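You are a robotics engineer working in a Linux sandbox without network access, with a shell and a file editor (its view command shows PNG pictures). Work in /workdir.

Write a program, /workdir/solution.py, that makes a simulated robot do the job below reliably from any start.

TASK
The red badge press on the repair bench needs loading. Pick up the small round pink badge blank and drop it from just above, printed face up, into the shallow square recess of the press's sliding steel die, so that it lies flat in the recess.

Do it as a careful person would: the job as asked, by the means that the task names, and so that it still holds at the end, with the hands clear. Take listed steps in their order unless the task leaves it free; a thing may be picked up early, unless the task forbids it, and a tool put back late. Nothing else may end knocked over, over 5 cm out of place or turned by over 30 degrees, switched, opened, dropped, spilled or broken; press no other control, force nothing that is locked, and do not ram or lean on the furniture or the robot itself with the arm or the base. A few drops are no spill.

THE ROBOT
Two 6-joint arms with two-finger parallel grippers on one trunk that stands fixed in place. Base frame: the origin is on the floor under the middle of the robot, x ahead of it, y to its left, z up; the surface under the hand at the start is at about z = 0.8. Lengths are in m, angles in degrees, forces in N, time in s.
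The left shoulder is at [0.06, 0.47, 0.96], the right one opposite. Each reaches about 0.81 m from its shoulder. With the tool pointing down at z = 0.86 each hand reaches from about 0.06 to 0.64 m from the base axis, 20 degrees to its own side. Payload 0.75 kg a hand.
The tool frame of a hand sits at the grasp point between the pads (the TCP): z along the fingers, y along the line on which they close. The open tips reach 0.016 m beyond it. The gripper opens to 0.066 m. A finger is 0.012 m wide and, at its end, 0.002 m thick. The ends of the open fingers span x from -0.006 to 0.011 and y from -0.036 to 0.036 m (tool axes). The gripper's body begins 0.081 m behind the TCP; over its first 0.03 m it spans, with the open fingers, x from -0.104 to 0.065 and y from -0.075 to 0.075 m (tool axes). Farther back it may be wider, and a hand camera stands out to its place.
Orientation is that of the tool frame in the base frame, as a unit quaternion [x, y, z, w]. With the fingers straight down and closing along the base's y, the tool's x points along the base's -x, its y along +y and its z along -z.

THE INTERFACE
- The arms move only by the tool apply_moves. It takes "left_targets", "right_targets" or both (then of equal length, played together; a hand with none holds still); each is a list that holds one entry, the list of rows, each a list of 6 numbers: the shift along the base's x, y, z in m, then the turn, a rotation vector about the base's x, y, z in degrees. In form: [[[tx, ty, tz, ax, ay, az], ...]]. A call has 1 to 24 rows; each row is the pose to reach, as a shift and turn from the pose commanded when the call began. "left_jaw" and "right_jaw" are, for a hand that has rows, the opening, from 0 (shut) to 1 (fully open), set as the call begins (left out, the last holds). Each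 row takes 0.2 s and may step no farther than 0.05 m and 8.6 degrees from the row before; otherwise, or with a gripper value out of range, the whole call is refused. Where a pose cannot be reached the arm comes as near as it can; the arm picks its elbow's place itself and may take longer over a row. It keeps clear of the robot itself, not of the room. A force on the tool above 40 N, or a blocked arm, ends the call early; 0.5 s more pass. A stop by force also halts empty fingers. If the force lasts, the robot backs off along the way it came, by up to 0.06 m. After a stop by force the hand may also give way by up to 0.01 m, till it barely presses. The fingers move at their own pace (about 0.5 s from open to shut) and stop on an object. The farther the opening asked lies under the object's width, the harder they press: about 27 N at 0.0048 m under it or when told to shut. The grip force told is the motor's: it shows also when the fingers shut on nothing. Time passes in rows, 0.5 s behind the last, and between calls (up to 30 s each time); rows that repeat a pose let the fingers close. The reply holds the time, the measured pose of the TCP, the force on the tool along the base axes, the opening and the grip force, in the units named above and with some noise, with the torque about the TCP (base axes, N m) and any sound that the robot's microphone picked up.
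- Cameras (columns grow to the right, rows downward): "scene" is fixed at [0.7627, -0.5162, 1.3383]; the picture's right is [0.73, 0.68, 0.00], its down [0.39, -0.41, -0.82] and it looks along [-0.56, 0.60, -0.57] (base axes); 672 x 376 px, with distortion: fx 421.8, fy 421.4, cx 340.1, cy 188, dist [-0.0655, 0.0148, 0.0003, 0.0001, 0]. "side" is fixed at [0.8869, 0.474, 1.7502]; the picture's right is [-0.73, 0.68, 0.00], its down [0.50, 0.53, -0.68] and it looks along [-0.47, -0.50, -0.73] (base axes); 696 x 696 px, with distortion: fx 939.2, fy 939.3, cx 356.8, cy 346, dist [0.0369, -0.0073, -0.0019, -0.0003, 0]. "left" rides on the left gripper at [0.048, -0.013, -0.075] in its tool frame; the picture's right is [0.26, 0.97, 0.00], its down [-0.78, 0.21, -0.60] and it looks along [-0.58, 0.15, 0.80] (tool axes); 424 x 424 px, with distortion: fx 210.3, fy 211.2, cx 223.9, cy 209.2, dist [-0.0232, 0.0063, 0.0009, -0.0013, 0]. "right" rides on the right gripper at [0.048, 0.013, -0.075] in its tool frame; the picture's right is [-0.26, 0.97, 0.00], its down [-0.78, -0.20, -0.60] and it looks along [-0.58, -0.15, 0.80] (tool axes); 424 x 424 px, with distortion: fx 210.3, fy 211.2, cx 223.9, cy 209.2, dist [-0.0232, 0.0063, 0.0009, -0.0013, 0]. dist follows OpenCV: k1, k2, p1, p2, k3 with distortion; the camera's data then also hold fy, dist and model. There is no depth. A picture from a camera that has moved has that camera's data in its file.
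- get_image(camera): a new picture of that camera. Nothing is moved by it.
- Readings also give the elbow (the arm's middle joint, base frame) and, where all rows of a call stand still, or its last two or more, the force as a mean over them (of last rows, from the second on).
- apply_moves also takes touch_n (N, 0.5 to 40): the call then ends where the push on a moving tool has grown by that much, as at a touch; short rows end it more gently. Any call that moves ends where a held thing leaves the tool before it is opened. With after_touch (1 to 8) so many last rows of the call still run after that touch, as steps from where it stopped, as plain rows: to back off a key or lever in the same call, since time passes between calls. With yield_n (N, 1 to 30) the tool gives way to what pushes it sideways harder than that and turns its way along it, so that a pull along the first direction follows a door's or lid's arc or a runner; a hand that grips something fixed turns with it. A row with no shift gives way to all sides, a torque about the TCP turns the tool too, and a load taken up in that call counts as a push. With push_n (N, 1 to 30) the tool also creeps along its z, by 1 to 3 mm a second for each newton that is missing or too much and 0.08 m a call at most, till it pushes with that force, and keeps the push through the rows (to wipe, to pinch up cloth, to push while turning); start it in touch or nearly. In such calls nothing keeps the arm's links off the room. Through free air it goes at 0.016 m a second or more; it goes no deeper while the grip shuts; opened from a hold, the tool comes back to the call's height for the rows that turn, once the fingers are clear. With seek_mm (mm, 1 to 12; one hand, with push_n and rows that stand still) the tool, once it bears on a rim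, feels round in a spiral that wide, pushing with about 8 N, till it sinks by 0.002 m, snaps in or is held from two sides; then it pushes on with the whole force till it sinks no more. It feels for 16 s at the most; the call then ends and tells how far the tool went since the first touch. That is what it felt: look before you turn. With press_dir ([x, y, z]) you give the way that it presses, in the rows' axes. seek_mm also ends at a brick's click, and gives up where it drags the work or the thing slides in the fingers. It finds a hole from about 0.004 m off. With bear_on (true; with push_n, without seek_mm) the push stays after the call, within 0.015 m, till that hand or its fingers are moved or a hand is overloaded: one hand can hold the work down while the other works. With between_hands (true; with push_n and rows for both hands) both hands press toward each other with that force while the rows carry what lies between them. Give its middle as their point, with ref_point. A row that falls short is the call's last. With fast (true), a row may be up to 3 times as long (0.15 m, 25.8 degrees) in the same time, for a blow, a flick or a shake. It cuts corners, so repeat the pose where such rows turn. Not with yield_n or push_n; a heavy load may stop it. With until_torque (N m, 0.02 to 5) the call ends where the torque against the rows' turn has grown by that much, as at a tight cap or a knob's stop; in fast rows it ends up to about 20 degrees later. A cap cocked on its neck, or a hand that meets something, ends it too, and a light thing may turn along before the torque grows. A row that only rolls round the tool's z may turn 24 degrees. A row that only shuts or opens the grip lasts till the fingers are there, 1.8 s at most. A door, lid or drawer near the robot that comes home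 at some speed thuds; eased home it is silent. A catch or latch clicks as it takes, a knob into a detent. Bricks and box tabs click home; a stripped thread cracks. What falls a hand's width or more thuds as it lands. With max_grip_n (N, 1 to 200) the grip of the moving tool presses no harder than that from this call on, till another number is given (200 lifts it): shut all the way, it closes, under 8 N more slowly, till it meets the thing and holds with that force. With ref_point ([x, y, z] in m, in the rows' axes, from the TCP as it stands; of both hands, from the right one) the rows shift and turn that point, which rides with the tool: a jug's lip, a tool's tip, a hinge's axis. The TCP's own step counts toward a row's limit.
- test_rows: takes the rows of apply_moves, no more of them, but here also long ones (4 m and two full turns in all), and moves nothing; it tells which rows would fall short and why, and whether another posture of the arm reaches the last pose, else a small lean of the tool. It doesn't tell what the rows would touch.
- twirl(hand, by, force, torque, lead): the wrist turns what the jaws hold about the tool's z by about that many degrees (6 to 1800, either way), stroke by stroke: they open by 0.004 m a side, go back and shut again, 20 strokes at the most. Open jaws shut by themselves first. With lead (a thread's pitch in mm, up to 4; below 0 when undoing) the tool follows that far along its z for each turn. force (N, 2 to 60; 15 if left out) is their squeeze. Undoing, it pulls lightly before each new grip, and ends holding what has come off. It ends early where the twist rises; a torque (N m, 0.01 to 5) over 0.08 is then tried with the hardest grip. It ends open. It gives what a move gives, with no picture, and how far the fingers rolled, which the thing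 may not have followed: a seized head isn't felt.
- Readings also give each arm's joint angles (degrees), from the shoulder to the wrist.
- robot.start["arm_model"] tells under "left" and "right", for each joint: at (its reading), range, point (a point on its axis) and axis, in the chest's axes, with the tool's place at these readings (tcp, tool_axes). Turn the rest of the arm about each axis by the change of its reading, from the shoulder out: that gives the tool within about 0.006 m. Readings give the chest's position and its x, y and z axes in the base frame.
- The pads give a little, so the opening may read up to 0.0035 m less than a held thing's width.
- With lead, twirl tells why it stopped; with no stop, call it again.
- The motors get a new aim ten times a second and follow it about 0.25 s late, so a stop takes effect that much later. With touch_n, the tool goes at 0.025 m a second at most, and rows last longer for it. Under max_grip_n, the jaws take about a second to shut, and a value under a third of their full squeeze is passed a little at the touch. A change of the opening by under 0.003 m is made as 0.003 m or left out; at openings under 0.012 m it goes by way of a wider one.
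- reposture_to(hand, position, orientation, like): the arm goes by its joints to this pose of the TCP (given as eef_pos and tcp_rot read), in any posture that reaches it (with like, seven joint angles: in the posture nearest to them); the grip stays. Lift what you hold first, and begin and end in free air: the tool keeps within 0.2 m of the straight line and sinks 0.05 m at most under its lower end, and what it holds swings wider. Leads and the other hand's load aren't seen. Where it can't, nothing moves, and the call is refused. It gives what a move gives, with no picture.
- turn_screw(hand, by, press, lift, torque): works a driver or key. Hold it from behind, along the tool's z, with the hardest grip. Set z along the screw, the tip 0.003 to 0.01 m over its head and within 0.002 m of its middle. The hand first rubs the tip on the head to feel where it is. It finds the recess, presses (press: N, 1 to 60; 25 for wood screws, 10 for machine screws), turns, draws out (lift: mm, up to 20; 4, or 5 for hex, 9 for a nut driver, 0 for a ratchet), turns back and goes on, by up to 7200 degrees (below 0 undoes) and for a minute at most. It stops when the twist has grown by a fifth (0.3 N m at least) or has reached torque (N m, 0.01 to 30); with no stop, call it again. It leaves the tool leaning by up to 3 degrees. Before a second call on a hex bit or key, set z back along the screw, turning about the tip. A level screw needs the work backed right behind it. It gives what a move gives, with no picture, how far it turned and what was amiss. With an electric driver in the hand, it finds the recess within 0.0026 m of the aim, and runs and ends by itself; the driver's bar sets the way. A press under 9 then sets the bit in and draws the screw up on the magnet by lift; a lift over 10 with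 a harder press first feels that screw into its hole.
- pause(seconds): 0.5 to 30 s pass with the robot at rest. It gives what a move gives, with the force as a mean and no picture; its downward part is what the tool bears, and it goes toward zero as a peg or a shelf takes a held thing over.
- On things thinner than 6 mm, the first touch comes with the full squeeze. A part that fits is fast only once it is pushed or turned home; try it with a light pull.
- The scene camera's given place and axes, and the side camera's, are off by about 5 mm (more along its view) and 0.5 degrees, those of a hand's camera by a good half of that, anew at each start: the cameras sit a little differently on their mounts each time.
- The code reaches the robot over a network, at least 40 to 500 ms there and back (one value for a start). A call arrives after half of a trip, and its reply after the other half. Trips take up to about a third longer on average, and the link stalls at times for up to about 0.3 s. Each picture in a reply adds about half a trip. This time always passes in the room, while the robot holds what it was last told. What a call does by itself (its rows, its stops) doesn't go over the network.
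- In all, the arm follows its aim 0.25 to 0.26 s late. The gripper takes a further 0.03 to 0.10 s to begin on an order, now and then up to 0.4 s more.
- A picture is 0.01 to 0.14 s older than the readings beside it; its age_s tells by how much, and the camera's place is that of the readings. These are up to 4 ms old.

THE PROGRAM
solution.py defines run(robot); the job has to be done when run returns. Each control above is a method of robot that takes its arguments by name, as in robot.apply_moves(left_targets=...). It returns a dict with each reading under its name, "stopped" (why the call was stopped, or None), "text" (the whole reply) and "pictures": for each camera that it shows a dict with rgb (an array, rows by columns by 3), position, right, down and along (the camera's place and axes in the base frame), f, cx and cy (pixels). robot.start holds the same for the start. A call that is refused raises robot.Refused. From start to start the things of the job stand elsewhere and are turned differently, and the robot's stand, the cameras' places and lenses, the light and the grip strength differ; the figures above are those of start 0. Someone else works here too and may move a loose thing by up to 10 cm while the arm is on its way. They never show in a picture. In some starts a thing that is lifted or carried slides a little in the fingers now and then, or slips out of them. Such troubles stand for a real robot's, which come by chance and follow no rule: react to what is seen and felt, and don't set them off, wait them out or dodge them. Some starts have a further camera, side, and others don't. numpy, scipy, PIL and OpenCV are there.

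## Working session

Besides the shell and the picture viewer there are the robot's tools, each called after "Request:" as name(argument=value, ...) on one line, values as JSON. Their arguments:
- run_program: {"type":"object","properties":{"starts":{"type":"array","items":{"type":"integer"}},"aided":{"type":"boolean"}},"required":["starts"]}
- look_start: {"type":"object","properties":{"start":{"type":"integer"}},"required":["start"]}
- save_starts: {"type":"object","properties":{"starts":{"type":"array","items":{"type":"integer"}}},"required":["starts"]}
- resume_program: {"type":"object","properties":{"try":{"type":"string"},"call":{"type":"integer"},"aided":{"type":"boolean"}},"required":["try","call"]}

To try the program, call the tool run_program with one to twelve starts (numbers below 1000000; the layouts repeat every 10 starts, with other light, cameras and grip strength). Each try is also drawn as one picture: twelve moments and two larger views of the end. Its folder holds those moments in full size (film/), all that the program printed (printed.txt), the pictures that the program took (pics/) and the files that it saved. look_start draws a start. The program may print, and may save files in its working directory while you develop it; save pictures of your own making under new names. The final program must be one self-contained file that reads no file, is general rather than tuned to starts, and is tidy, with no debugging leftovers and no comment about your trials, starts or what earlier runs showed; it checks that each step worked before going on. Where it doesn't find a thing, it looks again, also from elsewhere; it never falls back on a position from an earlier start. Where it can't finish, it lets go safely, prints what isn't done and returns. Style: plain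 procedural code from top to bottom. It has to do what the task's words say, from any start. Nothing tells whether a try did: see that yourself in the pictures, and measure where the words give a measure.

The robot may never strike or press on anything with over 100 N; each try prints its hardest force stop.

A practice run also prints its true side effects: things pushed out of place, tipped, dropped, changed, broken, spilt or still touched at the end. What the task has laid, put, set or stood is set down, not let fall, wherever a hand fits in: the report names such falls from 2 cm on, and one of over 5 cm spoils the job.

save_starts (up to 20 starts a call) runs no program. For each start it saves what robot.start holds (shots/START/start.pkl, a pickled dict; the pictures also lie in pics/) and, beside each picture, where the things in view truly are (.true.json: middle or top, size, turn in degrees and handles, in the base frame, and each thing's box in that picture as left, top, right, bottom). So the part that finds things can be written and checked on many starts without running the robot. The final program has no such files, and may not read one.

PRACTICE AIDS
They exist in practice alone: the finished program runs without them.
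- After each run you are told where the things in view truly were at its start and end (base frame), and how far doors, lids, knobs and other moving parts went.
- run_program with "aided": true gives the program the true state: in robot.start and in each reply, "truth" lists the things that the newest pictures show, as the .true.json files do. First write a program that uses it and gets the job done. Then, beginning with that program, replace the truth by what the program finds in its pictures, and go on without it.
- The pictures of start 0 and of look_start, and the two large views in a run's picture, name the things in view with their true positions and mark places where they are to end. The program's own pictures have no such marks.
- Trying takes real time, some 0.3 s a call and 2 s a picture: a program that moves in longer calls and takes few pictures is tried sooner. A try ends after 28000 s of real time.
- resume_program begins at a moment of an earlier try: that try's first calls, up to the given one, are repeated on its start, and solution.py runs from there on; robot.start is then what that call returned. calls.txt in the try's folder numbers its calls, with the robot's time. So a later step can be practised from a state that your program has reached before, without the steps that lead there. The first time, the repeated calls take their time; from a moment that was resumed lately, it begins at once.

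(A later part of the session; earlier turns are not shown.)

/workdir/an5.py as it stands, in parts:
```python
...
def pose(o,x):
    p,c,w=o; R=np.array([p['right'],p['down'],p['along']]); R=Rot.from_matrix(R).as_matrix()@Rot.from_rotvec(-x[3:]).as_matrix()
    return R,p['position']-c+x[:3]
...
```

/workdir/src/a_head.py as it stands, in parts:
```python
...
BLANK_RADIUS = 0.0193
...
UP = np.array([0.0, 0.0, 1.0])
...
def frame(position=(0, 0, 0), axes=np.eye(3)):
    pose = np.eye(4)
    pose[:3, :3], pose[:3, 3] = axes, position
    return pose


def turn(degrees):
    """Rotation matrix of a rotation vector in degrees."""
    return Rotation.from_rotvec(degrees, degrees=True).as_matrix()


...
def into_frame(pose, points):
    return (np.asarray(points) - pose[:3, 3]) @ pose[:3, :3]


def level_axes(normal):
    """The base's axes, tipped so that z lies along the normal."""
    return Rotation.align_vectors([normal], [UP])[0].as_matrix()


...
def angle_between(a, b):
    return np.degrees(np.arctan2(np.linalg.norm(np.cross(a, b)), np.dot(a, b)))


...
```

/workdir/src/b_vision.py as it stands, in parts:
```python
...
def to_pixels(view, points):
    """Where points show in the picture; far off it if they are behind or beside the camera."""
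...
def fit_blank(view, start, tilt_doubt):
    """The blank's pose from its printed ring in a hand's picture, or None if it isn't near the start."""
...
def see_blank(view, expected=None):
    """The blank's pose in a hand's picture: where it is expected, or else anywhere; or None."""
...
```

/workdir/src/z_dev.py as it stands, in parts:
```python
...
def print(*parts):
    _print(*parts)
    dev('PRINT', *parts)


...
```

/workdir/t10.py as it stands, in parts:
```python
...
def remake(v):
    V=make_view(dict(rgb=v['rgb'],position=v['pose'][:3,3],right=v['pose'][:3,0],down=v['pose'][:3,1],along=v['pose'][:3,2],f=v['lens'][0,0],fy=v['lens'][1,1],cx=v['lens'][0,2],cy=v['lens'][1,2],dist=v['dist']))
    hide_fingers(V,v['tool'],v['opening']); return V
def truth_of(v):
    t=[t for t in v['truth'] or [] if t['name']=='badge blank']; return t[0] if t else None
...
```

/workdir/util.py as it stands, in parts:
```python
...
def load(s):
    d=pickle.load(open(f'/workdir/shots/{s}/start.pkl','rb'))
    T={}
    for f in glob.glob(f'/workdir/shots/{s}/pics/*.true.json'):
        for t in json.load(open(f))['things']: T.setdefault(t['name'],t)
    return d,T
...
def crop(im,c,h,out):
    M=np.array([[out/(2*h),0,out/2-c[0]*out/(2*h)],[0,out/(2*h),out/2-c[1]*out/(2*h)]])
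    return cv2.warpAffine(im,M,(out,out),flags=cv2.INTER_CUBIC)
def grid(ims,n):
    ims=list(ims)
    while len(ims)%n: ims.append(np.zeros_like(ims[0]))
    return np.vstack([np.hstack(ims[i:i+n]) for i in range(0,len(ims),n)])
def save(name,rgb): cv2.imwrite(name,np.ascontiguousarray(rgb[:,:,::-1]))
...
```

```bash
cd /workdir && cat src/d_job.py src/z_dev.py; cat t10.py
```

```text
# ---------------------------------------------------------------- getting about

def beside_press(press, x, y, z):
    """The tool pointing down at a place given from the die, at height z."""
    return at_height(press @ frame([x, y, 0], tool_axes(0)), z)


def rest_pose(hand, press):
    if hand["name"] == "left":
        return beside_press(press, -0.2, 0.12, TRAVEL_Z + 0.02)
    return frame(hand["shoulder"] + [0.2, 0.15, 0], tool_axes(20))


def plan_route(hand, press, goal):
    """A way up, across and down to a pose that is short and keeps well clear of the press."""
    up, over = (at_height(pose, max(pose[2, 3], CLEAR_Z)) for pose in (hand["pose"], goal))
    gate = beside_press(press, -0.2, -0.04, TRAVEL_Z)
    routes = [[up, over], [up, gate, over]]
    for sidestep in lattice(0, [0, -0.08, 0.06, 0.12], [0, 0.05]):
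        aside = frame(sidestep) @ up
        backed = frame([gate[0, 3], aside[1, 3], max(aside[2, 3], TRAVEL_Z)], up[:3, :3])
        if within_reach(hand, aside):
            routes += [[up, aside, backed, over], [up, aside, backed, gate, over]]
    costs = [np.sum(1 + 50 * np.exp(-clearances(hand, through(route, 0.012, 8.0), FULL_OPENING, press) / 0.01))
             for route in routes]
    return [*routes[np.argmin(costs)], goal]


def go_to(robot, hand, press, goal, opening=None):
    route = plan_route(hand, press, goal)
    dev('go_to', len(route), 'room', clearances(hand, through([hand['pose'], *route], 0.01, 8.0), hand['opening'], press).min() * 1e3)  # dev
    travel(robot, hand, route, opening=opening)


def rest(robot, hand, press):
    if np.linalg.norm((rest_pose(hand, press) - hand["pose"])[:3, 3]) > 0.03:
        go_to(robot, hand, press, rest_pose(hand, press))


# ---------------------------------------------------------------- finding things

def fixed_views(robot):
    return [make_view(robot.get_image(camera=camera)["pictures"][camera])
            for camera in FIXED_CAMERAS if camera in robot.start["pictures"]]


def all_views(robot, left, right):
    return fixed_views(robot) + [look(robot, left), look(robot, right)]


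def place_press(views):
    """The press's rough pose from several pictures together."""
    rough, _ = spot_press(views, (0.45, 0.1), 0.3, 0.015, np.arange(-30, 31, 15))
    rough, score = spot_press(views, rough[:3, 3], 0.024, 0.004, heading_of(rough) + np.arange(-12, 13, 4))
    dev('rough press', rough[:3, 3] * 1e3, heading_of(rough), score)  # dev
    if score < 0.35:
        raise Setback("the press is not in plain sight")
    return rough


def find_press(robot, left, right, views):
    """The press's upright pose.  The left hand, which may be close to the lever, waits for a rough one."""
    for attempt in range(4):
        try:
            if attempt:
                lookout = right["shoulder"] + [0.15 + 0.05 * attempt, 0.25, 0.02]
                travel(robot, right, [frame(lookout, tool_axes(80, 25))])
                views = all_views(robot, left, right)
            rough = place_press(views)
            rest(robot, right, rough)
            rest(robot, left, rough)
            rough = place_press(views + [look(robot, left)])
            go_to(robot, left, rough, beside_press(rough, -0.06 - 0.01 * attempt, -0.025, TRAVEL_Z), FULL_OPENING)
            press = see_press(look(robot, left), rough)
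            if press is None:
                raise Setback("the die is not where the press was seen")
            dev('press', press[:3, 3] * 1e3, turn_between(np.eye(4), press))  # dev
            return upright(press, left["pose"][:3, 3])      # its tilt is the error of the hand's reading
        except Setback as setback:
            print(f"Looking again: {setback}.")
    raise Unfinished("the press's die was not found")


def find_blank(robot, left, right, press, last_hand, tried):
    """The blank's pose: from the hand last used, from the fixed cameras, or from the hands at other places."""
    rise(robot, last_hand, CLEAR_Z)
    if last_hand["opening"] < PICK_OPENING - 0.015:
        set_fingers(robot, last_hand, PICK_OPENING)
    blank = see_blank(look(robot, last_hand))
    if blank is not None:
        return blank

    rest(robot, last_hand, press)
    spots = [spot for view in fixed_views(robot) for spot in spot_blanks(view) if not tried_at(spot[1], tried)]
    spots = spots * (not NO_FIXED)  # dev
    doubt, blank = min(spots, key=lambda spot: spot[0], default=(np.inf, None))
    dev('spots', [(round(d, 2), (p[:3, 3] * 1e3).round()) for d, p in spots[:3]])  # dev
    if doubt < 0.45:
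        return blank

    for hand, x, y, z in ((left, -0.14, 0.0, 0.9), (left, -0.08, -0.08, 0.9), (left, -0.03, 0.0, CLEAR_Z),
                          (right, -0.14, -0.2, 0.94), (right, -0.12, -0.32, 0.94), (right, 0.02, -0.3, 0.94),
                          (right, 0.0, -0.19, 0.92)):
        rest(robot, right if hand is left else left, press)
        go_to(robot, hand, press, beside_press(press, x, y, z), FULL_OPENING)
        blank = see_blank(look(robot, hand))
        if blank is not None:
            return blank
    raise Unfinished("no blank was found with its printed face up")


def tried_at(blank, tried):
    """The headings of the grips that failed at this place."""
    return [heading for place, heading in tried if np.linalg.norm((place - blank)[:2, 3]) < 0.012]


def see_die(view, press, blank):
    hide_blank(view, blank)
    die = fit_press(view, press, (8, 5, 3, 2, 2))
    if die is None:
        die = see_press(view, press)
    if die is None:
        raise Setback("the die was lost from sight")
    return die


# ---------------------------------------------------------------- picking up

def bearing(hand, place):
    outward = place - hand["shoulder"]
    return np.degrees(np.arctan2(outward[1], outward[0]))


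def grip_pose(blank, heading, lean, height):
    """The tool astride the blank, with the fingertips so high above the blank's underside."""
    axes = tool_axes(heading, lean)
    behind = turn([0, 0, heading]) @ [0.0047 * np.exp(-lean / 20), 0, 0]
    corner = UP * (height - BLANK_THICKNESS) - behind
    return blank @ frame(corner - axes @ [TIP_NEAR_X, 0, TIP_Z], axes)


def choose_grip(left, right, press, blank, tried):
    """The hand, heading and lean that reach the blank and keep clear of the press; the left if it can.

    A blank that doesn't lie on the bench is taken across its slope.
    """
    propped = angle_between(blank[:3, 2], UP) > 10 or blank[2, 3] > BENCH_Z + 0.02
    options = []
    for hand, most_lean, handicap in ((left, 15, 0), (right, 45, 30)):
        outward = bearing(hand, blank[:3, 3])
        for heading in outward + np.arange(-90, 91, 10):
            for lean in range(0, most_lean + 1, 3):
                low, high = (grip_pose(blank, heading, lean, height) for height in (0, HOVER_HEIGHT))
                high = at_height(high, max(high[2, 3], TRAVEL_Z))
                if within_reach(hand, high):
                    room = clearances(hand, [low, high], PICK_OPENING, press, blank[2, 3] + 0.003).min()
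                    cost = (handicap + lean + 0.05 * abs(heading - outward / 2) + 6000 * max(0, 0.015 - room)
                            + 1500 * propped * abs(low[2, 1])
                            + 15 * sum(abs(heading - failed) < 25 for failed in tried_at(blank, tried)))
                    if room > 0.002:
                        options.append((cost, hand, heading, lean))
                        break
    if not options:
        raise Unfinished("no hand can get at the blank")
    dev('grip', *[o['name'] if isinstance(o, dict) else o for o in min(options, key=lambda option: option[0])], into_frame(press, blank[:3, 3]) * 1e3, np.degrees(blank[:2, 2]))  # dev
    return min(options, key=lambda option: option[0])[1:]


def pick_up(robot, hand, press, blank, heading, lean):
    """Come down astride the blank, guided by the hand's camera, take it by its rim and lift it."""
    go_to(robot, hand, press, grip_pose(blank, heading, lean, HOVER_HEIGHT), PICK_OPENING)
    planned = blank
    for height, across, upright_miss in ((HOVER_HEIGHT, 0.004, 0.015), (0.009, 0.0015, 0.004)):
        for trial in range(10):
            if trial or height < HOVER_HEIGHT:
                steer(robot, hand, grip_pose(blank, heading, lean, height))
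            before, blank = blank, see_blank(look(robot, hand, at_fingers=trial == 0), blank)
            if blank is None or np.linalg.norm((blank - planned)[:2, 3]) > 0.03:
                raise Setback("the blank is not where it was seen")
            miss = (grip_pose(blank, heading, lean, height) - hand["pose"])[:3, 3]
            dev('  blank', blank[:3, 3] * 1e3, np.degrees(blank[:2, 2]), 'miss', miss * 1e3, turn_between(hand['pose'], grip_pose(blank, heading, lean, height)))  # dev
            still = np.linalg.norm((blank - before)[:3, 3]) < 0.003
            if still and np.linalg.norm(miss[:2]) < across and abs(miss[2]) < upright_miss:
                break
        else:
            raise Setback("the fingers did not come into line with the blank")

    for depth in (0.002, 0.004, 0.007):
        travel(robot, hand, [grip_pose(blank, heading, lean, -depth)], stride=0.004, touching=True)
        blank = see_blank(look(robot, hand), blank)
        if blank is None:
            raise Setback("the blank is not between the fingers")
        miss = (grip_pose(blank, heading, lean, 0) - hand["pose"])[:3, 3]
        dev('  down', miss * 1e3, turn_between(hand['pose'], grip_pose(blank, heading, lean, 0)))  # dev
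        if np.linalg.norm(miss[:2]) > 0.004:
            raise Setback("the fingers came down askew")
        if miss[2] > -0.0008:
            break
    if miss[2] < -0.003:
        raise Setback("something keeps the fingers from getting down beside the blank")

    set_fingers(robot, hand, 0.0)
    if abs(hand["opening"] - 2 * BLANK_RADIUS) > 0.005:
        raise Setback("the fingers missed the blank")
    hand["held"] = np.linalg.inv(hand["pose"]) @ blank
    rise(robot, hand, hand["pose"][2, 3] + CARRY_HEIGHT)


def check_held(hand, view):
    """The pose of the blank in the hand, measured anew, as it may slide in the fingers or slip out."""
    blank = see_blank(view, hand["pose"] @ hand["held"]) if hand["opening"] > 0.03 else None
    if blank is None:
        hand["held"] = None
        raise Setback("the blank is no longer in the hand")
    hand["held"] = np.linalg.inv(hand["pose"]) @ blank
    dev('  held', hand['held'][:3, 3] * 1e3, np.degrees(hand['held'][:2, 2]), 'w', hand['opening'])  # dev
    return blank


# ---------------------------------------------------------------- carrying

def underside(hand):
    """How far below the held blank's face the lowest thing is: its own underside or a fingertip."""
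    tips = into_frame(hand["held"], lattice([TIP_FAR_X, TIP_NEAR_X], [-BLANK_RADIUS, BLANK_RADIUS], TIP_Z))
    return max(BLANK_THICKNESS, -tips[:, 2].min())


def holding_at(hand, place, heading):
    """The tool pose, at this heading, that puts the held blank's underside flat on a place."""
    axes = tool_axes(heading)
    axes = level_axes(axes @ hand["held"][:3, 2]).T @ axes
    return place @ frame(UP * underside(hand) - axes @ hand["held"][:3, 3], axes)


def carry(robot, hand, press, place, heading):
    """Carry the blank low along the press's front, to above a place given from the die."""
    start = into_frame(press, check_held(hand, look(robot, hand))[:3, 3])
    facing = heading_of(np.linalg.inv(press) @ hand["pose"] @ frame(axes=tool_axes(0)))
    corners = [(start[0], start[1], facing), (min(start[0], LANE_X), start[1], facing),
               (min(place[0], LANE_X), place[1], heading), (place[0], place[1], heading)]
    low_boxes = PRESS_BOXES[PRESS_BOXES[:, 1, 2] < 0.03]
    waypoints = []
    for step in through([frame([x, y, 0], turn([0, 0, angle])) for x, y, angle in corners], 0.01, 3.5):
        x, y = step[:2, 3]
        beneath = (abs(np.clip([x, y], low_boxes[:, 0, :2], low_boxes[:, 1, :2]) - [x, y]) < [0.04, 0.036]).all(1)
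        z = np.max(low_boxes[beneath, 1, 2] + ENTRY_GAP, initial=CARRY_HEIGHT - DIE_HEIGHT)
        waypoints.append(holding_at(hand, press @ frame([x, y, z]), heading_of(step)))
    travel(robot, hand, waypoints, stride=0.012)


def set_down(robot, hand, left, right, press):
    """Set the held blank down on the bench before the press, where both hands reach it."""
    places = lattice(np.linspace(-0.11, -0.05, 7), np.linspace(-0.2, -0.11, 10), 0)
    place = min(places, key=lambda p: max(np.linalg.norm(from_frame(press, p) - h["shoulder"]) for h in (left, right)))
    heading = bearing(hand, from_frame(press, place)) - heading_of(press)
    carry(robot, hand, press, place, heading)
    check_held(hand, look(robot, hand))
    for depth in (0.005, 0.01, 0.015):
        goal = holding_at(hand, at_height(press @ frame(place), BENCH_Z - depth), heading)
        travel(robot, hand, [goal], stride=0.004, touching=True)
        if hand["pose"][2, 3] > goal[2, 3] + 0.003:
            break
    set_fingers(robot, hand, PICK_OPENING)
    hand["held"] = None


# ---------------------------------------------------------------- loading the die

def drop_into_recess(robot, hand, press):
    """Bring the blank in from the press's front, centre it just above the recess and let it go."""
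    carry(robot, hand, press, (ENTRY_X, 0), 0)
    die = press
    for trial in range(40):
        view = look(robot, hand)
        blank = check_held(hand, view)
        die = see_die(view, die, blank)
        x, y, gap = into_frame(die, from_frame(blank, -underside(hand) * UP))
        x, y, gap = np.array([x, y, gap]) - aim_offset()  # dev
        tilt, off_centre = angle_between(blank[:3, 2], die[:3, 2]), max(abs(x), abs(y))
        dev('  over die', np.array([x, y, gap]) * 1e3, 'tilt', tilt, 'die', die[:3, 3] * 1e3, turn_between(np.eye(4), die))  # dev
        if off_centre < 0.00035 + 0.00001 * trial and abs(gap - DROP_GAP) < 0.0015 and tilt < 3.5 or AIM_OFFSETS and off_centre < 0.001 and abs(gap - DROP_GAP) < 0.003:  # dev
            set_fingers(robot, hand, 2 * BLANK_RADIUS + 0.008); hand["held"] = None; dev('RELEASED', aim_offset() * 1e3); AIM_OFFSETS[:1] = []; return  # dev
        if off_centre < 0.00035 + 0.00001 * trial and abs(gap - DROP_GAP) < 0.0015 and tilt < 3.5:
            set_fingers(robot, hand, 2 * BLANK_RADIUS + 0.008)
            hand["held"] = None
            return
        if off_centre < 0.008:
            place = [0, 0, DROP_GAP]
        elif gap < ENTRY_GAP - 0.005:
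            place = [x, y, ENTRY_GAP]
        else:
            place = [0, 0, ENTRY_GAP]
        place = place + aim_offset()  # dev
        steer(robot, hand, holding_at(hand, die @ frame(place), 0))
    raise Setback("the blank did not come into line with the recess")


def place_on_die(robot, hand, press, blank):
    """The pose, given from the die, of a blank that is on it: both are seen in one picture from above."""
    lookout = beside_press(press, -0.01, 0, CLEAR_Z)
    if np.linalg.norm((hand["pose"] - lookout)[:3, 3]) > 0.02 or np.linalg.norm(turn_between(hand["pose"], lookout)) > 20:
        go_to(robot, hand, press, lookout, PICK_OPENING)
    view = look(robot, hand)
    blank = see_blank(view, blank)
    if blank is None:
        raise Setback("the blank is not on the die")
    return np.linalg.inv(see_die(view, press, blank)) @ blank


def lies_in_recess(placed):
    x, y, z = from_frame(placed, -BLANK_THICKNESS * UP)
    dev('  lies', np.array([x, y, z]) * 1e3, np.degrees(placed[:2, 2]))  # dev
    return max(abs(x), abs(y)) < 0.002 and z < 0.001 - RECESS_DEPTH and angle_between(placed[:3, 2], UP) < 2.2


def load_press(robot, left, right, press):
    """Take whichever step the blank's whereabouts call for, until it lies in the recess."""
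    hand, tried, setbacks = left, [], 0
    for _ in range(24):
        try:
            if right["held"] is not None:
                set_down(robot, right, left, right, press)
            elif left["held"] is not None:
                drop_into_recess(robot, left, press)
            else:
                blank = find_blank(robot, left, right, press, hand, tried)
                if np.linalg.norm((blank - press)[:2, 3]) < 0.02:
                    rest(robot, right, press)
                    hand = left
                    placed = place_on_die(robot, left, press, blank)
                    if lies_in_recess(placed):
                        return
                    blank = press @ placed
                hand, heading, lean = choose_grip(left, right, press, blank, tried)
                rest(robot, right if hand is left else left, press)
                tried.append((blank, heading))
                pick_up(robot, hand, press, blank, heading, lean)
                tried.pop()
        except Setback as setback:
            print(f"Trying again: {setback}.")
            setbacks += 1
            if setbacks > 7:
                break
    raise Unfinished("too many steps went wrong")


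def withdraw(robot, hand, left, right, press):
    """Set down what the hand still holds and take it clear of the press."""
    for _ in range(3):
        try:
            if hand["held"] is not None:
                set_down(robot, hand, left, right, press)
            rest(robot, hand, press)
            return
        except (Setback, robot.Refused) as setback:
            print(f"Withdrawing again: {setback}.")
    print(f"Not done: the {hand['name']} hand is not clear of the work.")


def run(robot):
    left, right = make_hand(robot.start, "left"), make_hand(robot.start, "right")
    pictures = robot.start["pictures"]
    views = [make_view(pictures[camera]) for camera in FIXED_CAMERAS if camera in pictures]
    views += [hand_view(hand, pictures[hand["name"]], at_fingers=True) for hand in (left, right)]
    for attempt in range(3):
        press, trouble = None, None
        try:
            press = find_press(robot, left, right, all_views(robot, left, right) if attempt else views)
            load_press(robot, left, right, press)
        except (Unfinished, Setback, robot.Refused) as reason:
            trouble = reason
            dev('TROUBLE', reason)  # dev
        if press is not None:
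            withdraw(robot, right, left, right, press)
            withdraw(robot, left, left, right, press)
        if trouble is None:
            print("The blank lies flat in the die's recess, printed face up.")
            return
    print(f"Not done: the blank is not in the die's recess, as {trouble}.")


# ================================================================ development only
import pickle as _pickle, traceback as _tb
_LOG, _VIEWS = [], []


def dev(*parts):
    with np.printoptions(precision=2, suppress=True, linewidth=250):
        text = ' '.join('%.4g' % p if isinstance(p, float) else str(p) for p in parts)
    _LOG.append(text)


def dev_view(hand, view):
    _VIEWS.append(dict(name=hand['name'], rgb=view['rgb'].astype(np.uint8), pose=view['pose'].copy(), lens=view['lens'], dist=view['dist'],
                       tool=hand['pose'].copy(), opening=hand['opening'], truth=_Proxy.truth, call=_Proxy.calls))
    dev('VIEW', len(_VIEWS) - 1, hand['name'], 'call', _Proxy.calls, [t.get('centre') for t in _Proxy.truth or [] if t['name'] == 'badge blank'] or '')


class _Proxy:
    truth, calls = None, 0

    def __init__(self, robot):
        self.robot, self.start, self.Refused = robot, robot.start, robot.Refused

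    def __getattr__(self, name):
        def call(**kw):
            reply = getattr(self.robot, name)(**kw)
            _Proxy.calls += 1
            _Proxy.truth = reply.get('truth')
            if name == 'apply_moves':
                h = 'left' if 'left_targets' in kw else 'right'
                extra = [l for l in reply['text'].split('\n') if 'sound' in l.lower() or 'heard' in l.lower()]
                dev('   call', _Proxy.calls, 't', float(reply['time']), 'F', reply[h + '_force'], 'w', reply[h + '_gripper_width'], reply[h + '_grip_force'], reply['stopped'] or '', extra or '')
            return reply
        return call


_run, _print = run, print


def print(*parts):
    _print(*parts)
    dev('PRINT', *parts)


def run(robot):
    try:
        _run(_Proxy(robot))
    except Exception:
        _print(_tb.format_exc())
        dev(_tb.format_exc())
    finally:
        open('dev.txt', 'w').write('\n'.join(_LOG) + '\n')
        _pickle.dump(_VIEWS, open('views.pkl', 'wb'))
AIM_OFFSETS = []
NO_FIXED = False


def aim_offset():
    return np.array(AIM_OFFSETS[0] if AIM_OFFSETS else np.zeros(3))

from util import *
import sys
exec(open('solution.py').read())
def remake(v):
    V=make_view(dict(rgb=v['rgb'],position=v['pose'][:3,3],right=v['pose'][:3,0],down=v['pose'][:3,1],along=v['pose'][:3,2],f=v['lens'][0,0],fy=v['lens'][1,1],cx=v['lens'][0,2],cy=v['lens'][1,2],dist=v['dist']))
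    hide_fingers(V,v['tool'],v['opening']); return V
def truth_of(v):
    t=[t for t in v['truth'] or [] if t['name']=='badge blank']; return t[0] if t else None
if __name__=='__main__':
    ims=[]
    for s in (7,17,37,47,57):
        L=open(f'runs/021_start{s}/dev.txt').read().split('\n'); Vs=pickle.load(open(f'runs/021_start{s}/views.pkl','rb'))
        idx=[]; last=None
        for l in L:
            if l.startswith('VIEW'): last=int(l.split()[1])
            if 'not where it was seen' in l: idx.append(last)
        print(s,idx,len(Vs))
        pick=idx[1:4] if s==7 else idx[:2] if s in(17,37) else idx[:3] if s==47 else [idx[0],len(Vs)-5,len(Vs)-7]
        for i in pick:
            v=Vs[i]; V=remake(v); t=truth_of(v)
            if t is None: c=(212,212); h=212
            else: c=to_pixels(V,np.array(t['centre'])); h=85
            im=crop(v['rgb'],c,h,250); cv2.putText(im,f'{s}:{i} {v["name"][0]} '+(str(t.get('tilt')) if t else '-'),(3,15),0,0.5,(255,255,255),1); ims.append(im)
    save('m_a.png',grid(ims[:15],5))
```

```bash
cd /workdir && cat util.py build.py mkfall.py falls.py rep.py; cat exp/rim.py; ls runs; python - <<'E'
import pickle
V=pickle.load(open('runs/021_start7/views.pkl','rb'))
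print(V[18]['truth'])
E
```

```text
import pickle, json, glob, cv2, numpy as np
np.set_printoptions(precision=4,suppress=True,linewidth=160)
def load(s):
    d=pickle.load(open(f'/workdir/shots/{s}/start.pkl','rb'))
    T={}
    for f in glob.glob(f'/workdir/shots/{s}/pics/*.true.json'):
        for t in json.load(open(f))['things']: T.setdefault(t['name'],t)
    return d,T
def proj(p,P):
    P=np.atleast_2d(np.asarray(P,float))-np.asarray(p['position'])
    R=np.array([p['right'],p['down'],p['along']],float)
    q=P@R.T
    x,y=q[:,0]/q[:,2],q[:,1]/q[:,2]
    k1,k2,p1,p2,k3=p.get('dist',[0]*5)
    r2=x*x+y*y; g=1+k1*r2+k2*r2*r2+k3*r2**3
    xd=x*g+2*p1*x*y+p2*(r2+2*x*x); yd=y*g+p1*(r2+2*y*y)+2*p2*x*y
    return np.c_[p['f']*xd+p['cx'],p.get('fy',p['f'])*yd+p['cy']]
def crop(im,c,h,out):
    M=np.array([[out/(2*h),0,out/2-c[0]*out/(2*h)],[0,out/(2*h),out/2-c[1]*out/(2*h)]])
    return cv2.warpAffine(im,M,(out,out),flags=cv2.INTER_CUBIC)
def grid(ims,n):
    ims=list(ims)
    while len(ims)%n: ims.append(np.zeros_like(ims[0]))
    return np.vstack([np.hstack(ims[i:i+n]) for i in range(0,len(ims),n)])
def save(name,rgb): cv2.imwrite(name,np.ascontiguousarray(rgb[:,:,::-1]))
def ortho(p,x0,x1,y0,y1,z,res):
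    xs=np.arange(x1,x0,-res); ys=np.arange(y1,y0,-res)
    X,Y=np.meshgrid(xs,ys,indexing='ij')
    uv=proj(p,np.c_[X.ravel(),Y.ravel(),np.full(X.size,z)]).astype(np.float32).reshape(*X.shape,2)
    return cv2.remap(p['rgb'],uv[...,0],uv[...,1],cv2.INTER_CUBIC)
from scipy.spatial.transform import Rotation as Rot
JJ=[0,1,3,4,5,6]
def fk(m,q):
    R=np.eye(3); t=np.zeros(3); ax=[]; pt=[]
    for k,j in enumerate(JJ):
        a=np.array(m['axis'][j]); a=a/np.linalg.norm(a); p=np.array(m['point'][j])
        ax.append(R@a); pt.append(R@p+t)
        Q=Rot.from_rotvec(a*np.radians(q[k]-m['at'][j])).as_matrix()
        t=R@(p-Q@p)+t; R=R@Q
    P=R@np.array(m['tcp'])+t
    T=Rot.from_matrix(R@np.array(m['tool_axes']).T)
    J=np.array([np.r_[np.cross(a,P-p),a] for a,p in zip(ax,pt)]).T*np.pi/180
    return P+[0,0,0.96],T,J
def ik(m,P,R,q=None):
    q=np.array([m['at'][j] for j in JJ]) if q is None else np.array(q,float)
    for i in range(50):
        p,T,J=fk(m,q); e=np.r_[P-p,(R*T.inv()).as_rotvec()]
        d=np.linalg.solve(J,e); q=q+d*min(1,15/max(1e-9,abs(d).max()))
        if abs(d).max()<1e-6: break
    return q
def plot(series,title='',w=230,h=230,line=False):
    im=np.full((h,w,3),255,np.uint8)
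    if not isinstance(series,list): series=[series]
    X=np.concatenate([s[0] for s in series]);Y=np.concatenate([s[1] for s in series])
    x0,x1,y0,y1=X.min(),X.max()+1e-9,Y.min(),Y.max()+1e-9
    f=lambda x,y:(int(10+(x-x0)/(x1-x0)*(w-20)),int(h-22-(y-y0)/(y1-y0)*(h-44)))
    if x0<0<x1: cv2.line(im,f(0,y0),f(0,y1),(200,200,200))
    if y0<0<y1: cv2.line(im,f(x0,0),f(x1,0),(200,200,200))
    for s,c in zip(series,[(0,0,255),(255,0,0),(0,160,0),(0,0,0),(200,0,200),(0,180,180)]*4):
        P=[f(*p) for p in zip(*s)]
        for i,p in enumerate(P):
            cv2.circle(im,p,2,c,-1)
            if line and i: cv2.line(im,P[i-1],p,c)
    cv2.putText(im,'%s y %.2f..%.2f'%(title,y0,y1),(2,12),0,0.38,(0,0,0)); cv2.putText(im,'x %.2f..%.2f'%(x0,x1),(2,h-5),0,0.38,(0,0,0)); im[-1]=im[:,-1]=0
    return im
import sys
parts=[open('/workdir/src/'+n).read() for n in ('a_head.py','b_vision.py','c_arms.py','d_job.py')]
s='\n\n\n'.join(p.strip('\n') for p in parts)+'\n'
if 'final' in sys.argv: s=''.join(l for l in s.splitlines(True) if not l.rstrip().endswith('# dev'))
else:
    s+=open('/workdir/src/z_dev.py').read()
    for a in sys.argv[1:]: s+='\n\n'+open(a).read()
open('/workdir/solution.py','w').write(s)
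compile(s,'solution.py','exec'); print(len(s.splitlines()),'lines')
import sys
from util import *
plan=eval(sys.argv[1]); table={}
for s,offs in plan.items():
    d,_=load(s); table[tuple(np.round(d['left_eef_pos'],4).tolist())]=(np.array(offs)/1e3).tolist()
open('exp/fall.py','w').write(f'''def _run(robot, _plain=_run):
    table = {table!r}
    key = min(table, key=lambda k: np.linalg.norm(np.subtract(k, robot.start["left_eef_pos"])))
    AIM_OFFSETS.extend(table[key])
    _plain(robot)
''')
import sys,glob,re
n=sys.argv[1] if len(sys.argv)>1 else sorted(glob.glob('/workdir/runs/*'))[-1].split('/')[-1][:3]
for d in sorted(glob.glob(f'/workdir/runs/{n}_*'),key=lambda d:int(d.split('start')[1])):
    print('==',d.split('/')[-1]); on=False; nxt=False; last=''
    for l in open(d+'/dev.txt'):
        l=' '.join(l.split())
        if l.startswith('RELEASED'): on=nxt=True; print(l,end=' ')
        elif nxt and l.startswith('VIEW'): print(l); nxt=False
        elif on and l.startswith(('grip','lies','down','PRINT','TROUBLE','spots','Trace')): print('    ',l[:130])
        elif on and l.startswith('held') and not last.startswith(('held','over')): print('    ',l[:100])
        if l.startswith(('grip','held','down','over')): last=l
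import sys,glob,re
# short report of the newest (or given) run
n=sys.argv[1] if len(sys.argv)>1 else sorted(glob.glob('/workdir/runs/*'))[-1].split('/')[-1][:3]
for d in sorted(glob.glob(f'/workdir/runs/{n}_*'),key=lambda d:int(d.split('start')[1])):
    L=open(d+'/dev.txt').read().split('\n')
    g=lambda k:[l.strip() for l in L if l.strip().startswith(k)]
    od=g('over die'); F=[max(abs(float(x)) for x in re.search(r'F \[(.*?)\]',l).group(1).split(',')) for l in g('call')]
    print(d.split('/')[-1],'calls',len(F),'maxF %.0f'%max(F),'die its',len(od),'mingap %.1f'%min([float(re.search(r'\[(.*?)\]',l).group(1).split()[2]) for l in od] or [99]),'|',od[-1][9:].split(' die ')[0] if od else '','|',*g('lies'))
    print('    ',' ; '.join(' '.join(l.split()[2:5]) for l in g('grip')),'| room',[round(float(l.split()[-1])) for l in g('go_to')],'|',' '.join(l.split('] [')[0]+']' for l in g('down')))
    for l in g('PRINT')+g('TROUBLE')+g('Traceback')+[l for l in g('call') if not re.search(r'w [\d.e-]+ [\d.e-]+$',l)]:
        if 'lies flat' not in l: print('    !',l[:220])
def _run(robot, _plain=_run):
    rng = np.random.default_rng(int(abs(robot.start["left_eef_pos"][0]) * 1e4 + abs(robot.start["right_eef_pos"][1]) * 1e7))
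    for _ in range(3):
        a, r = rng.uniform(0, 6.28), rng.uniform(0.0015, 0.006)
        AIM_OFFSETS.append([r * np.cos(a), r * np.sin(a), 0])
    dev('OFFSETS', np.array(AIM_OFFSETS) * 1e3)
    _plain(robot)
002_start7
003_start7
004_start0
004_start4
005_start0
006_start0
007_start0
008_start0
010_start0
010_start3
011_start3
012_start14
012_start3
013_start1
013_start2
013_start4
013_start5
013_start7
014_start11
014_start13
014_start6
014_start7
014_start8
014_start9
015_start10
015_start12
015_start15
015_start16
015_start17
015_start18
015_start19
015_start20
015_start21
015_start22
015_start23
015_start24
016_start27
016_start33
016_start37
020_start27
020_start65
020_start67
020_start71
020_start93
020_start98
021_start17
021_start37
021_start47
021_start57
021_start7
[{'name': 'badge blank', 'centre': [0.347, 0.159, 0.821], 'size': [0.039, 0.039, 0.004], 'yaw': 104.0, 'tilt': 14, 'foot_top_z': [0.813, 0.83]}, {'name': 'badge press die cup', 'top': [0.41, 0.16, 0.837], 'size': [0.041, 0.041], 'yaw': 0.0}, {'name': 'badge press die', 'centre': [0.41, 0.155, 0.829], 'handles': [[0.41, 0.105, 0.852]], 'moves': 'slides', 'axis': [0.0, 1.0, 0.0], 'now': 0.0, 'shut_open': [0.0, 0.115]}, {'name': 'badge press', 'centre': [0.41, 0.24, 0.895], 'size': [0.15, 0.28, 0.19], 'yaw': 0.0, 'tilt': 0, 'foot_top_z': [0.8, 0.99]}, {'name': 'badge press ram', 'centre': [0.41, 0.275, 0.9], 'moves': 'slides', 'axis': [0.0, 0.0, -1.0], 'now': 0.0, 'shut_open': [0.0, 0.029]}, {'name': 'flat batteries tray', 'centre': [0.56, 0.145, 0.808], 'size': [0.1, 0.075, 0.016], 'yaw': -90.0, 'tilt': 0, 'foot_top_z': [0.8, 0.816]}, {'name': 'solder reel', 'centre': [0.56, 0.28, 0.813], 'size': [0.054, 0.054, 0.026], 'yaw': -90.0, 'tilt': 0, 'foot_top_z': [0.8, 0.826]}, {'name': 'battery tester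 bay spring', 'centre': [0.545, 0.004, 0.827], 'moves': 'slides', 'axis': [-1.0, 0.0, 0.0], 'now': -0.0, 'shut_open': [0.0, 0.003]}, {'name': 'badge press lever', 'centre': [0.41, 0.239, 1.139], 'handles': [[0.41, 0.21, 1.18]], 'moves': 'turns', 'axis': [1.0, 0.0, 0.0], 'pivot': [0.41, 0.342, 0.99], 'now': -0.0, 'shut_open': [0.0, 55.0]}, {'name': 'battery tester test button', 'centre': [0.57, -0.034, 0.829], 'handles': [[0.57, -0.034, 0.832]], 'moves': 'slides', 'axis': [0.0, 0.0, -1.0], 'now': -0.0, 'shut_open': [0.0, 0.002]}, {'name': 'battery tester', 'centre': [0.585, -0.015, 0.816], 'size': [0.085, 0.115, 0.031], 'yaw': -90.0, 'tilt': 0, 'foot_top_z': [0.8, 0.831]}, {'name': 'brass tip cleaner', 'centre': [0.67, 0.26, 0.815], 'size': [0.064, 0.064, 0.03], 'yaw': -90.0, 'tilt': 0, 'foot_top_z': [0.8, 0.83]}, {'name': 'pedal board', 'centre': [0.58, 0.42, 0.81], 'size': [0.1, 0.07, 0.021], 'yaw': -95.0, 'tilt': 0, 'foot_top_z': [0.8, 0.821]}, {'name': 'battery tray', 'centre': [0.69, 0.1, 0.807], 'size': [0.15, 0.075, 0.014], 'yaw': -90.0, 'tilt': 0, 'foot_top_z': [0.8, 0.814]}, {'name': 'battery', 'centre': [0.69, 0.083, 0.811], 'size': [0.014, 0.014, 0.05], 'yaw': -90.0, 'tilt': 90, 'foot_top_z': [0.804, 0.817]}, {'name': 'battery', 'centre': [0.69, 0.049, 0.811], 'size': [0.014, 0.014, 0.05], 'yaw': -90.0, 'tilt': 90, 'foot_top_z': [0.804, 0.817]}]
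```

```bash
cd /workdir && cat > t11.py <<'E'
from t10 import *
import time
def cases(pattern):
    for d in sorted(glob.glob(pattern)):
        for i,v in enumerate(pickle.load(open(d+'/views.pkl','rb'))):
            if v['truth'] is None: continue
            t=truth_of(v)
            if t is None: continue
            yield d.split('start')[1],i,v,t
if __name__=='__main__':
    bad=[];n=0
    for s,i,v,t in cases('runs/021_*'):
        V=remake(v); c=np.array(t['centre']); px=to_pixels(V,c); dist=np.linalg.norm(c-V['pose'][:3,3])
        if not (30<px[0]<394 and 30<px[1]<394) or dist>0.25 or t['tilt']>90: continue
        if t['tilt']<3 and c[2]<0.805: continue
        n+=1
        b=see_blank(V)
        if b is None: bad.append((s,i,v,t,V,px,dist))
        elif abs(angle_between(b[:3,2],UP)-t['tilt'])>8: print(s,i,'tilt',round(angle_between(b[:3,2],UP)),t['tilt'],(b[:3,3]-c).round(3),round(dist,2))
    print(n,len(bad),[(b[0],b[1],b[3]['tilt']) for b in bad])
    ims=[]
    for s,i,v,t,V,px,dist in bad[::max(1,len(bad)//10)][:10]:
        h=0.05*210/dist
        im=crop(v['rgb'],px,h,240); cv2.putText(im,f'{s}:{i} {t["tilt"]}',(3,15),0,0.5,(255,255,255),1)
        r=cv2.applyColorMap(np.clip((V['rosy']+0.1)*255,0,255).astype(np.uint8),cv2.COLORMAP_TURBO)[:,:,::-1]
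        ims+=[np.vstack([im,crop(np.ascontiguousarray(r),px,h,240)])]
    save('m_a.png',grid(ims,5))
E
python t11.py
```

```text
17 28 tilt 7 27 [ 0.004 -0.003  0.   ] 0.15
37 43 tilt 24 56 [ 0.003 -0.003 -0.   ] 0.13
37 47 tilt 26 56 [ 0.004 -0.004  0.001] 0.17
37 48 tilt 26 56 [ 0.004 -0.004  0.001] 0.17
37 57 tilt 27 56 [ 0.004 -0.004  0.002] 0.17
37 61 tilt 26 56 [ 0.002 -0.003  0.   ] 0.13
47 14 tilt 11 40 [ 0.003 -0.003  0.001] 0.13
47 15 tilt 24 40 [ 0.004 -0.004  0.001] 0.13
47 21 tilt 17 40 [ 0.003 -0.002 -0.001] 0.12
47 22 tilt 22 40 [ 0.004 -0.003  0.   ] 0.13
47 32 tilt 17 40 [ 0.003 -0.002 -0.001] 0.12
47 33 tilt 23 40 [ 0.004 -0.002 -0.   ] 0.13
47 39 tilt 16 40 [ 0.003 -0.002 -0.001] 0.12
47 40 tilt 25 40 [ 0.004 -0.002 -0.   ] 0.13
47 46 tilt 17 40 [ 0.003 -0.002 -0.001] 0.12
47 56 tilt 15 40 [ 0.003 -0.002 -0.001] 0.11
47 76 tilt 17 40 [ 0.003 -0.002 -0.001] 0.12
47 77 tilt 23 40 [ 0.004 -0.002 -0.   ] 0.13
47 89 tilt 17 40 [ 0.003 -0.002 -0.001] 0.11
47 96 tilt 17 40 [ 0.003 -0.002 -0.001] 0.11
47 126 tilt 19 40 [ 0.003 -0.002 -0.001] 0.12
7 17 tilt 26 14 [ 0.003 -0.003  0.002] 0.14
303 153 [('17', 23, 3), ('17', 30, 27), ('17', 31, 27), ('17', 32, 27), ('17', 36, 27), ('17', 38, 27), ('17', 39, 27), ('17', 42, 27), ('17', 43, 27), ('17', 45, 27), ('17', 46, 27), ('17', 50, 27), ('17', 52, 27), ('17', 58, 27), ('17', 59, 27), ('17', 61, 27), ('17', 64, 27), ('17', 65, 27), ('17', 66, 27), ('17', 68, 27), ('17', 71, 27), ('17', 73, 27), ('17', 74, 27), ('17', 76, 27), ('17', 79, 27), ('17', 86, 27), ('17', 87, 27), ('17', 89, 27), ('17', 94, 27), ('17', 95, 27), ('17', 98, 27), ('17', 101, 27), ('17', 102, 27), ('17', 104, 27), ('17', 108, 27), ('17', 109, 27), ('17', 113, 27), ('37', 15, 3), ('37', 19, 2), ('37', 28, 1), ('37', 37, 0), ('37', 39, 56),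 ('37', 40, 56), ('37', 41, 56), ('37', 42, 56), ('37', 49, 56), ('37', 50, 56), ('37', 51, 56), ('37', 52, 56), ('37', 53, 56), ('37', 58, 56), ('37', 59, 56), ('37', 60, 56), ('47', 11, 2), ('47', 16, 40), ('47', 17, 40), ('47', 18, 40), ('47', 19, 40), ('47', 20, 40), ('47', 23, 40), ('47', 24, 40), ('47', 25, 40), ('47', 26, 40), ('47', 28, 40), ('47', 29, 40), ('47', 30, 40), ('47', 31, 40), ('47', 34, 40), ('47', 35, 40), ('47', 36, 40), ('47', 37, 40), ('47', 38, 40), ('47', 41, 40), ('47', 42, 40), ('47', 43, 40), ('47', 44, 40), ('47', 45, 40), ('47', 47, 40), ('47', 48, 40), ('47', 49, 40), ('47', 50, 40), ('47', 52, 40), ('47', 53, 40), ('47', 54, 40), ('47', 55, 40), ('47', 57, 40), ('47', 58, 40), ('47', 59, 40), ('47', 63, 40), ('47', 64, 40), ('47', 66, 40), ('47', 67, 40), ('47', 69, 40), ('47', 70, 40), ('47', 72, 40), ('47', 73, 40), ('47', 74, 40), ('47', 75, 40), ('47', 78, 40), ('47', 79, 40), ('47', 80, 40), ('47', 82, 40), ('47', 83, 40), ('47', 85, 40), ('47', 86, 40), ('47', 87, 40), ('47', 88, 40), ('47', 90, 40), ('47', 91, 40), ('47', 92, 40), ('47', 93, 40), ('47', 94, 40), ('47', 95, 40), ('47', 97, 40), ('47', 98, 40), ('47', 104, 40), ('47', 105, 40), ('47', 107, 40), ('47', 108, 40), ('47', 110, 40), ('47', 111, 40), ('47', 113, 40), ('47', 114, 40), ('47', 116, 40), ('47', 117, 40), ('47', 119, 40), ('47', 120, 40), ('47', 122, 40), ('47', 123, 40), ('47', 124, 40), ('47', 125, 40), ('47', 127, 40), ('47', 128, 40), ('47', 129, 40), ('47', 130, 40), ('47', 132, 40), ('57', 14, 3), ('57', 15, 0), ('7', 16, 1), ('7', 18, 14), ('7', 19, 14), ('7', 21, 14), ('7', 22, 14), ('7', 23, 14), ('7', 24, 14), ('7', 26, 0), ('7', 41, 0), ('7', 47, 5), ('7', 48, 5), ('7', 49, 5), ('7', 52, 5), ('7', 53, 5), ('7', 54, 5)]
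```

View /workdir/m_a.png

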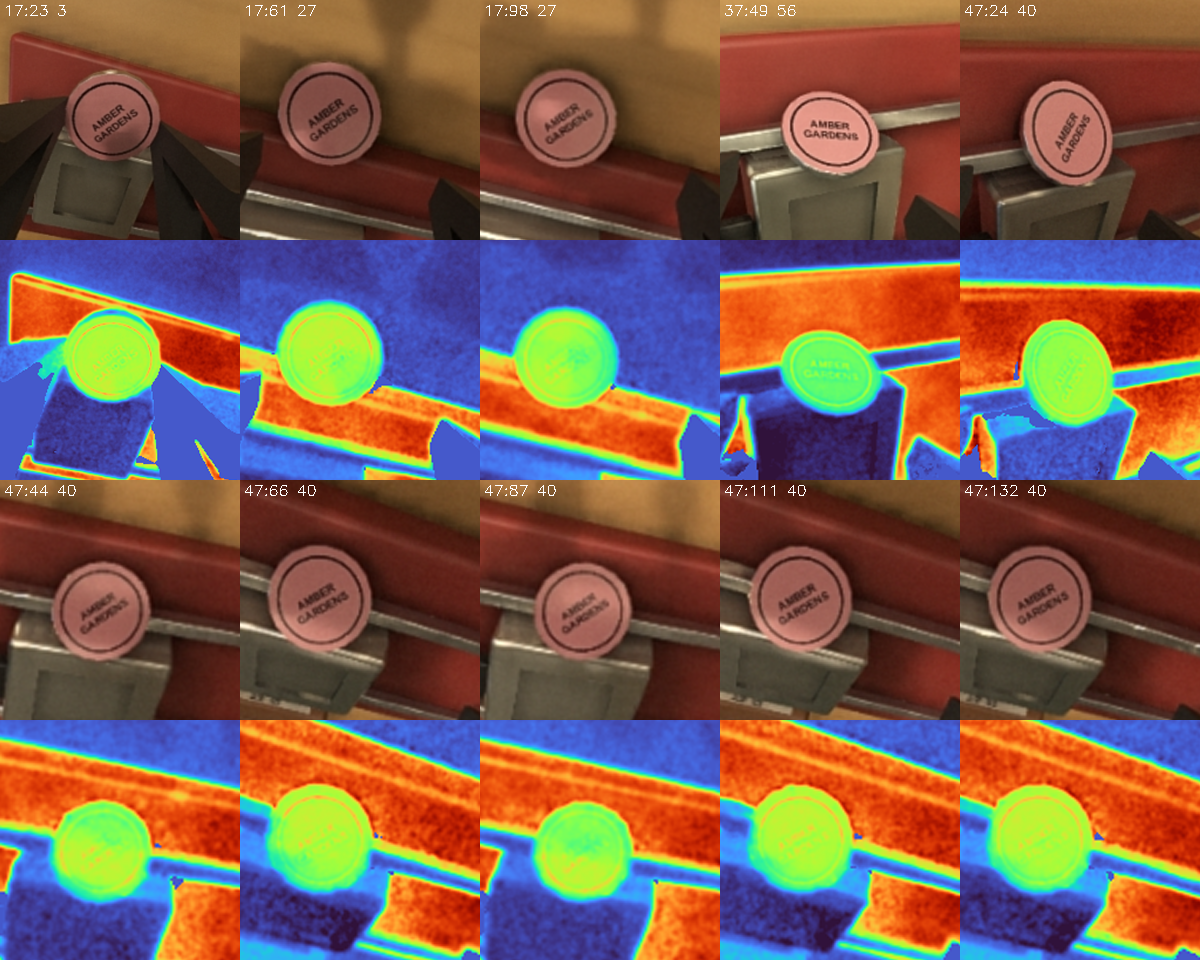

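```bash
cd /workdir && cp -r src src_bak2 && cat > t12.py <<'E'
from t11 import *
def patches(view):
    pink = ((view["rosy"] > 0.14) & (view["rosy"] < 0.58) & (view["hidden"] == 0)).astype(np.uint8)
    pink = cv2.morphologyEx(pink, cv2.MORPH_OPEN, np.ones((3, 3)))
    pink = cv2.morphologyEx(pink, cv2.MORPH_CLOSE, np.ones((3, 3)))
    pink = cv2.morphologyEx(pink, cv2.MORPH_OPEN, cv2.getStructuringElement(cv2.MORPH_ELLIPSE, (K, K)))
    return [c for c in cv2.findContours(pink, cv2.RETR_EXTERNAL, cv2.CHAIN_APPROX_NONE)[0] if len(c)>40]
def rays_of(view,pixels):
    flat = cv2.undistortPoints(np.asarray(pixels, float).reshape(-1, 1, 2), view["lens"], view["dist"])
    rays = np.c_[flat.reshape(-1, 2), np.ones(len(flat))] @ view["pose"][:3, :3].T
    return rays/np.linalg.norm(rays,axis=1,keepdims=True)
def disc_poses(view,contour):
    rays=rays_of(view,contour)
    sight=level_axes(-rays.mean(0))
    local=rays@sight
    centre,(short,long),angle=cv2.fitEllipse((local[:,:2]/-local[:,2:]*1000).astype(np.float32))
    place=view['pose'][:3,3]+sight@[*np.divide(centre,1000),-1]*2000*BLANK_RADIUS/long
    slant=np.degrees(np.arccos(short/long))
    return [frame(place,sight@turn([0,0,angle])@turn([0,side*slant,0])) for side in (-1,1)]
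def mirror(view,pose):
    e=view['pose'][:3,3]-pose[:3,3]; e/=np.linalg.norm(e)
    return frame(pose[:3,3],level_axes(2*e*(e@pose[:3,2])-pose[:3,2]))
def rim_spread(view,pose,contour):
    r=rays_of(view,contour)@pose[:3,:3]; e=into_frame(pose,view['pose'][:3,3])
    p=e-r*e[2]/r[:,2:]; rad=np.linalg.norm(p[:,:2],axis=1)*1e3
    return np.median(rad),np.mean(np.minimum(abs(rad-np.median(rad)),1.5))
K=11
if __name__=='__main__':
    seen=set(); n=0; ok=0; right=0
    for s,i,v,t in cases('runs/021_*'):
        V=remake(v); c=np.array(t['centre']); px=to_pixels(V,c); dist=np.linalg.norm(c-V['pose'][:3,3])
        if not (30<px[0]<394 and 30<px[1]<394) or dist>0.25 or t['tilt']>90: continue
        if t['tilt']<3 and c[2]<0.805: continue
        key=(s,t['tilt'],tuple((px/12).round()),round(dist*100))
        if key in seen: continue
        seen.add(key); n+=1
        out=[]
        for cn in patches(V):
            if cv2.pointPolygonTest(cn,tuple(px),True)<-10: continue
            for p in disc_poses(V,cn):
                q=fit_blank(V,p,15.)
                if q is not None: q=fit_blank(V,q,15.)
                if q is not None: out.append((round(angle_between(q[:3,2],UP)),*np.round(rim_spread(V,q,cn),2)))
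        ok+=bool(out)
        if out:
            b=min(out,key=lambda o:o[2]); right+=abs(b[0]-t['tilt'])<8
        if not out or abs(b[0]-t['tilt'])>=8: print(s,i,t['tilt'],round(dist,2),[tuple(map(float,o)) for o in out])
    print(n,ok,right)
E
python t12.py
```

```text
17 31 27 0.14 []
17 33 27 0.19 [(38.0, 19.61, 0.6), (26.0, 19.6, 0.62)]
17 46 27 0.13 []
17 47 27 0.2 [(38.0, 19.59, 0.65), (27.0, 19.63, 0.66)]
17 59 27 0.13 []
17 67 27 0.19 [(35.0, 19.7, 0.74), (30.0, 19.79, 0.75)]
17 87 27 0.13 [(39.0, 19.68, 0.43)]
37 39 56 0.12 []
37 40 56 0.13 []
37 41 56 0.21 [(37.0, 19.39, 0.38), (59.0, 19.28, 0.48)]
37 42 56 0.2 []
37 60 56 0.2 []
47 11 2 0.09 [(58.0, 18.7, 1.04)]
47 13 0 0.09 []
47 20 40 0.18 []
47 25 40 0.13 []
47 30 40 0.2 [(40.0, 19.9, 0.43), (52.0, 19.94, 0.41)]
47 44 40 0.19 [(42.0, 19.79, 0.41), (54.0, 19.76, 0.4)]
57 14 3 0.1 []
57 15 0 0.1 [(56.0, 18.91, 1.07)]
7 13 3 0.1 []
7 22 14 0.11 []
7 23 14 0.1 []
7 50 5 0.21 []
107 92 83
```

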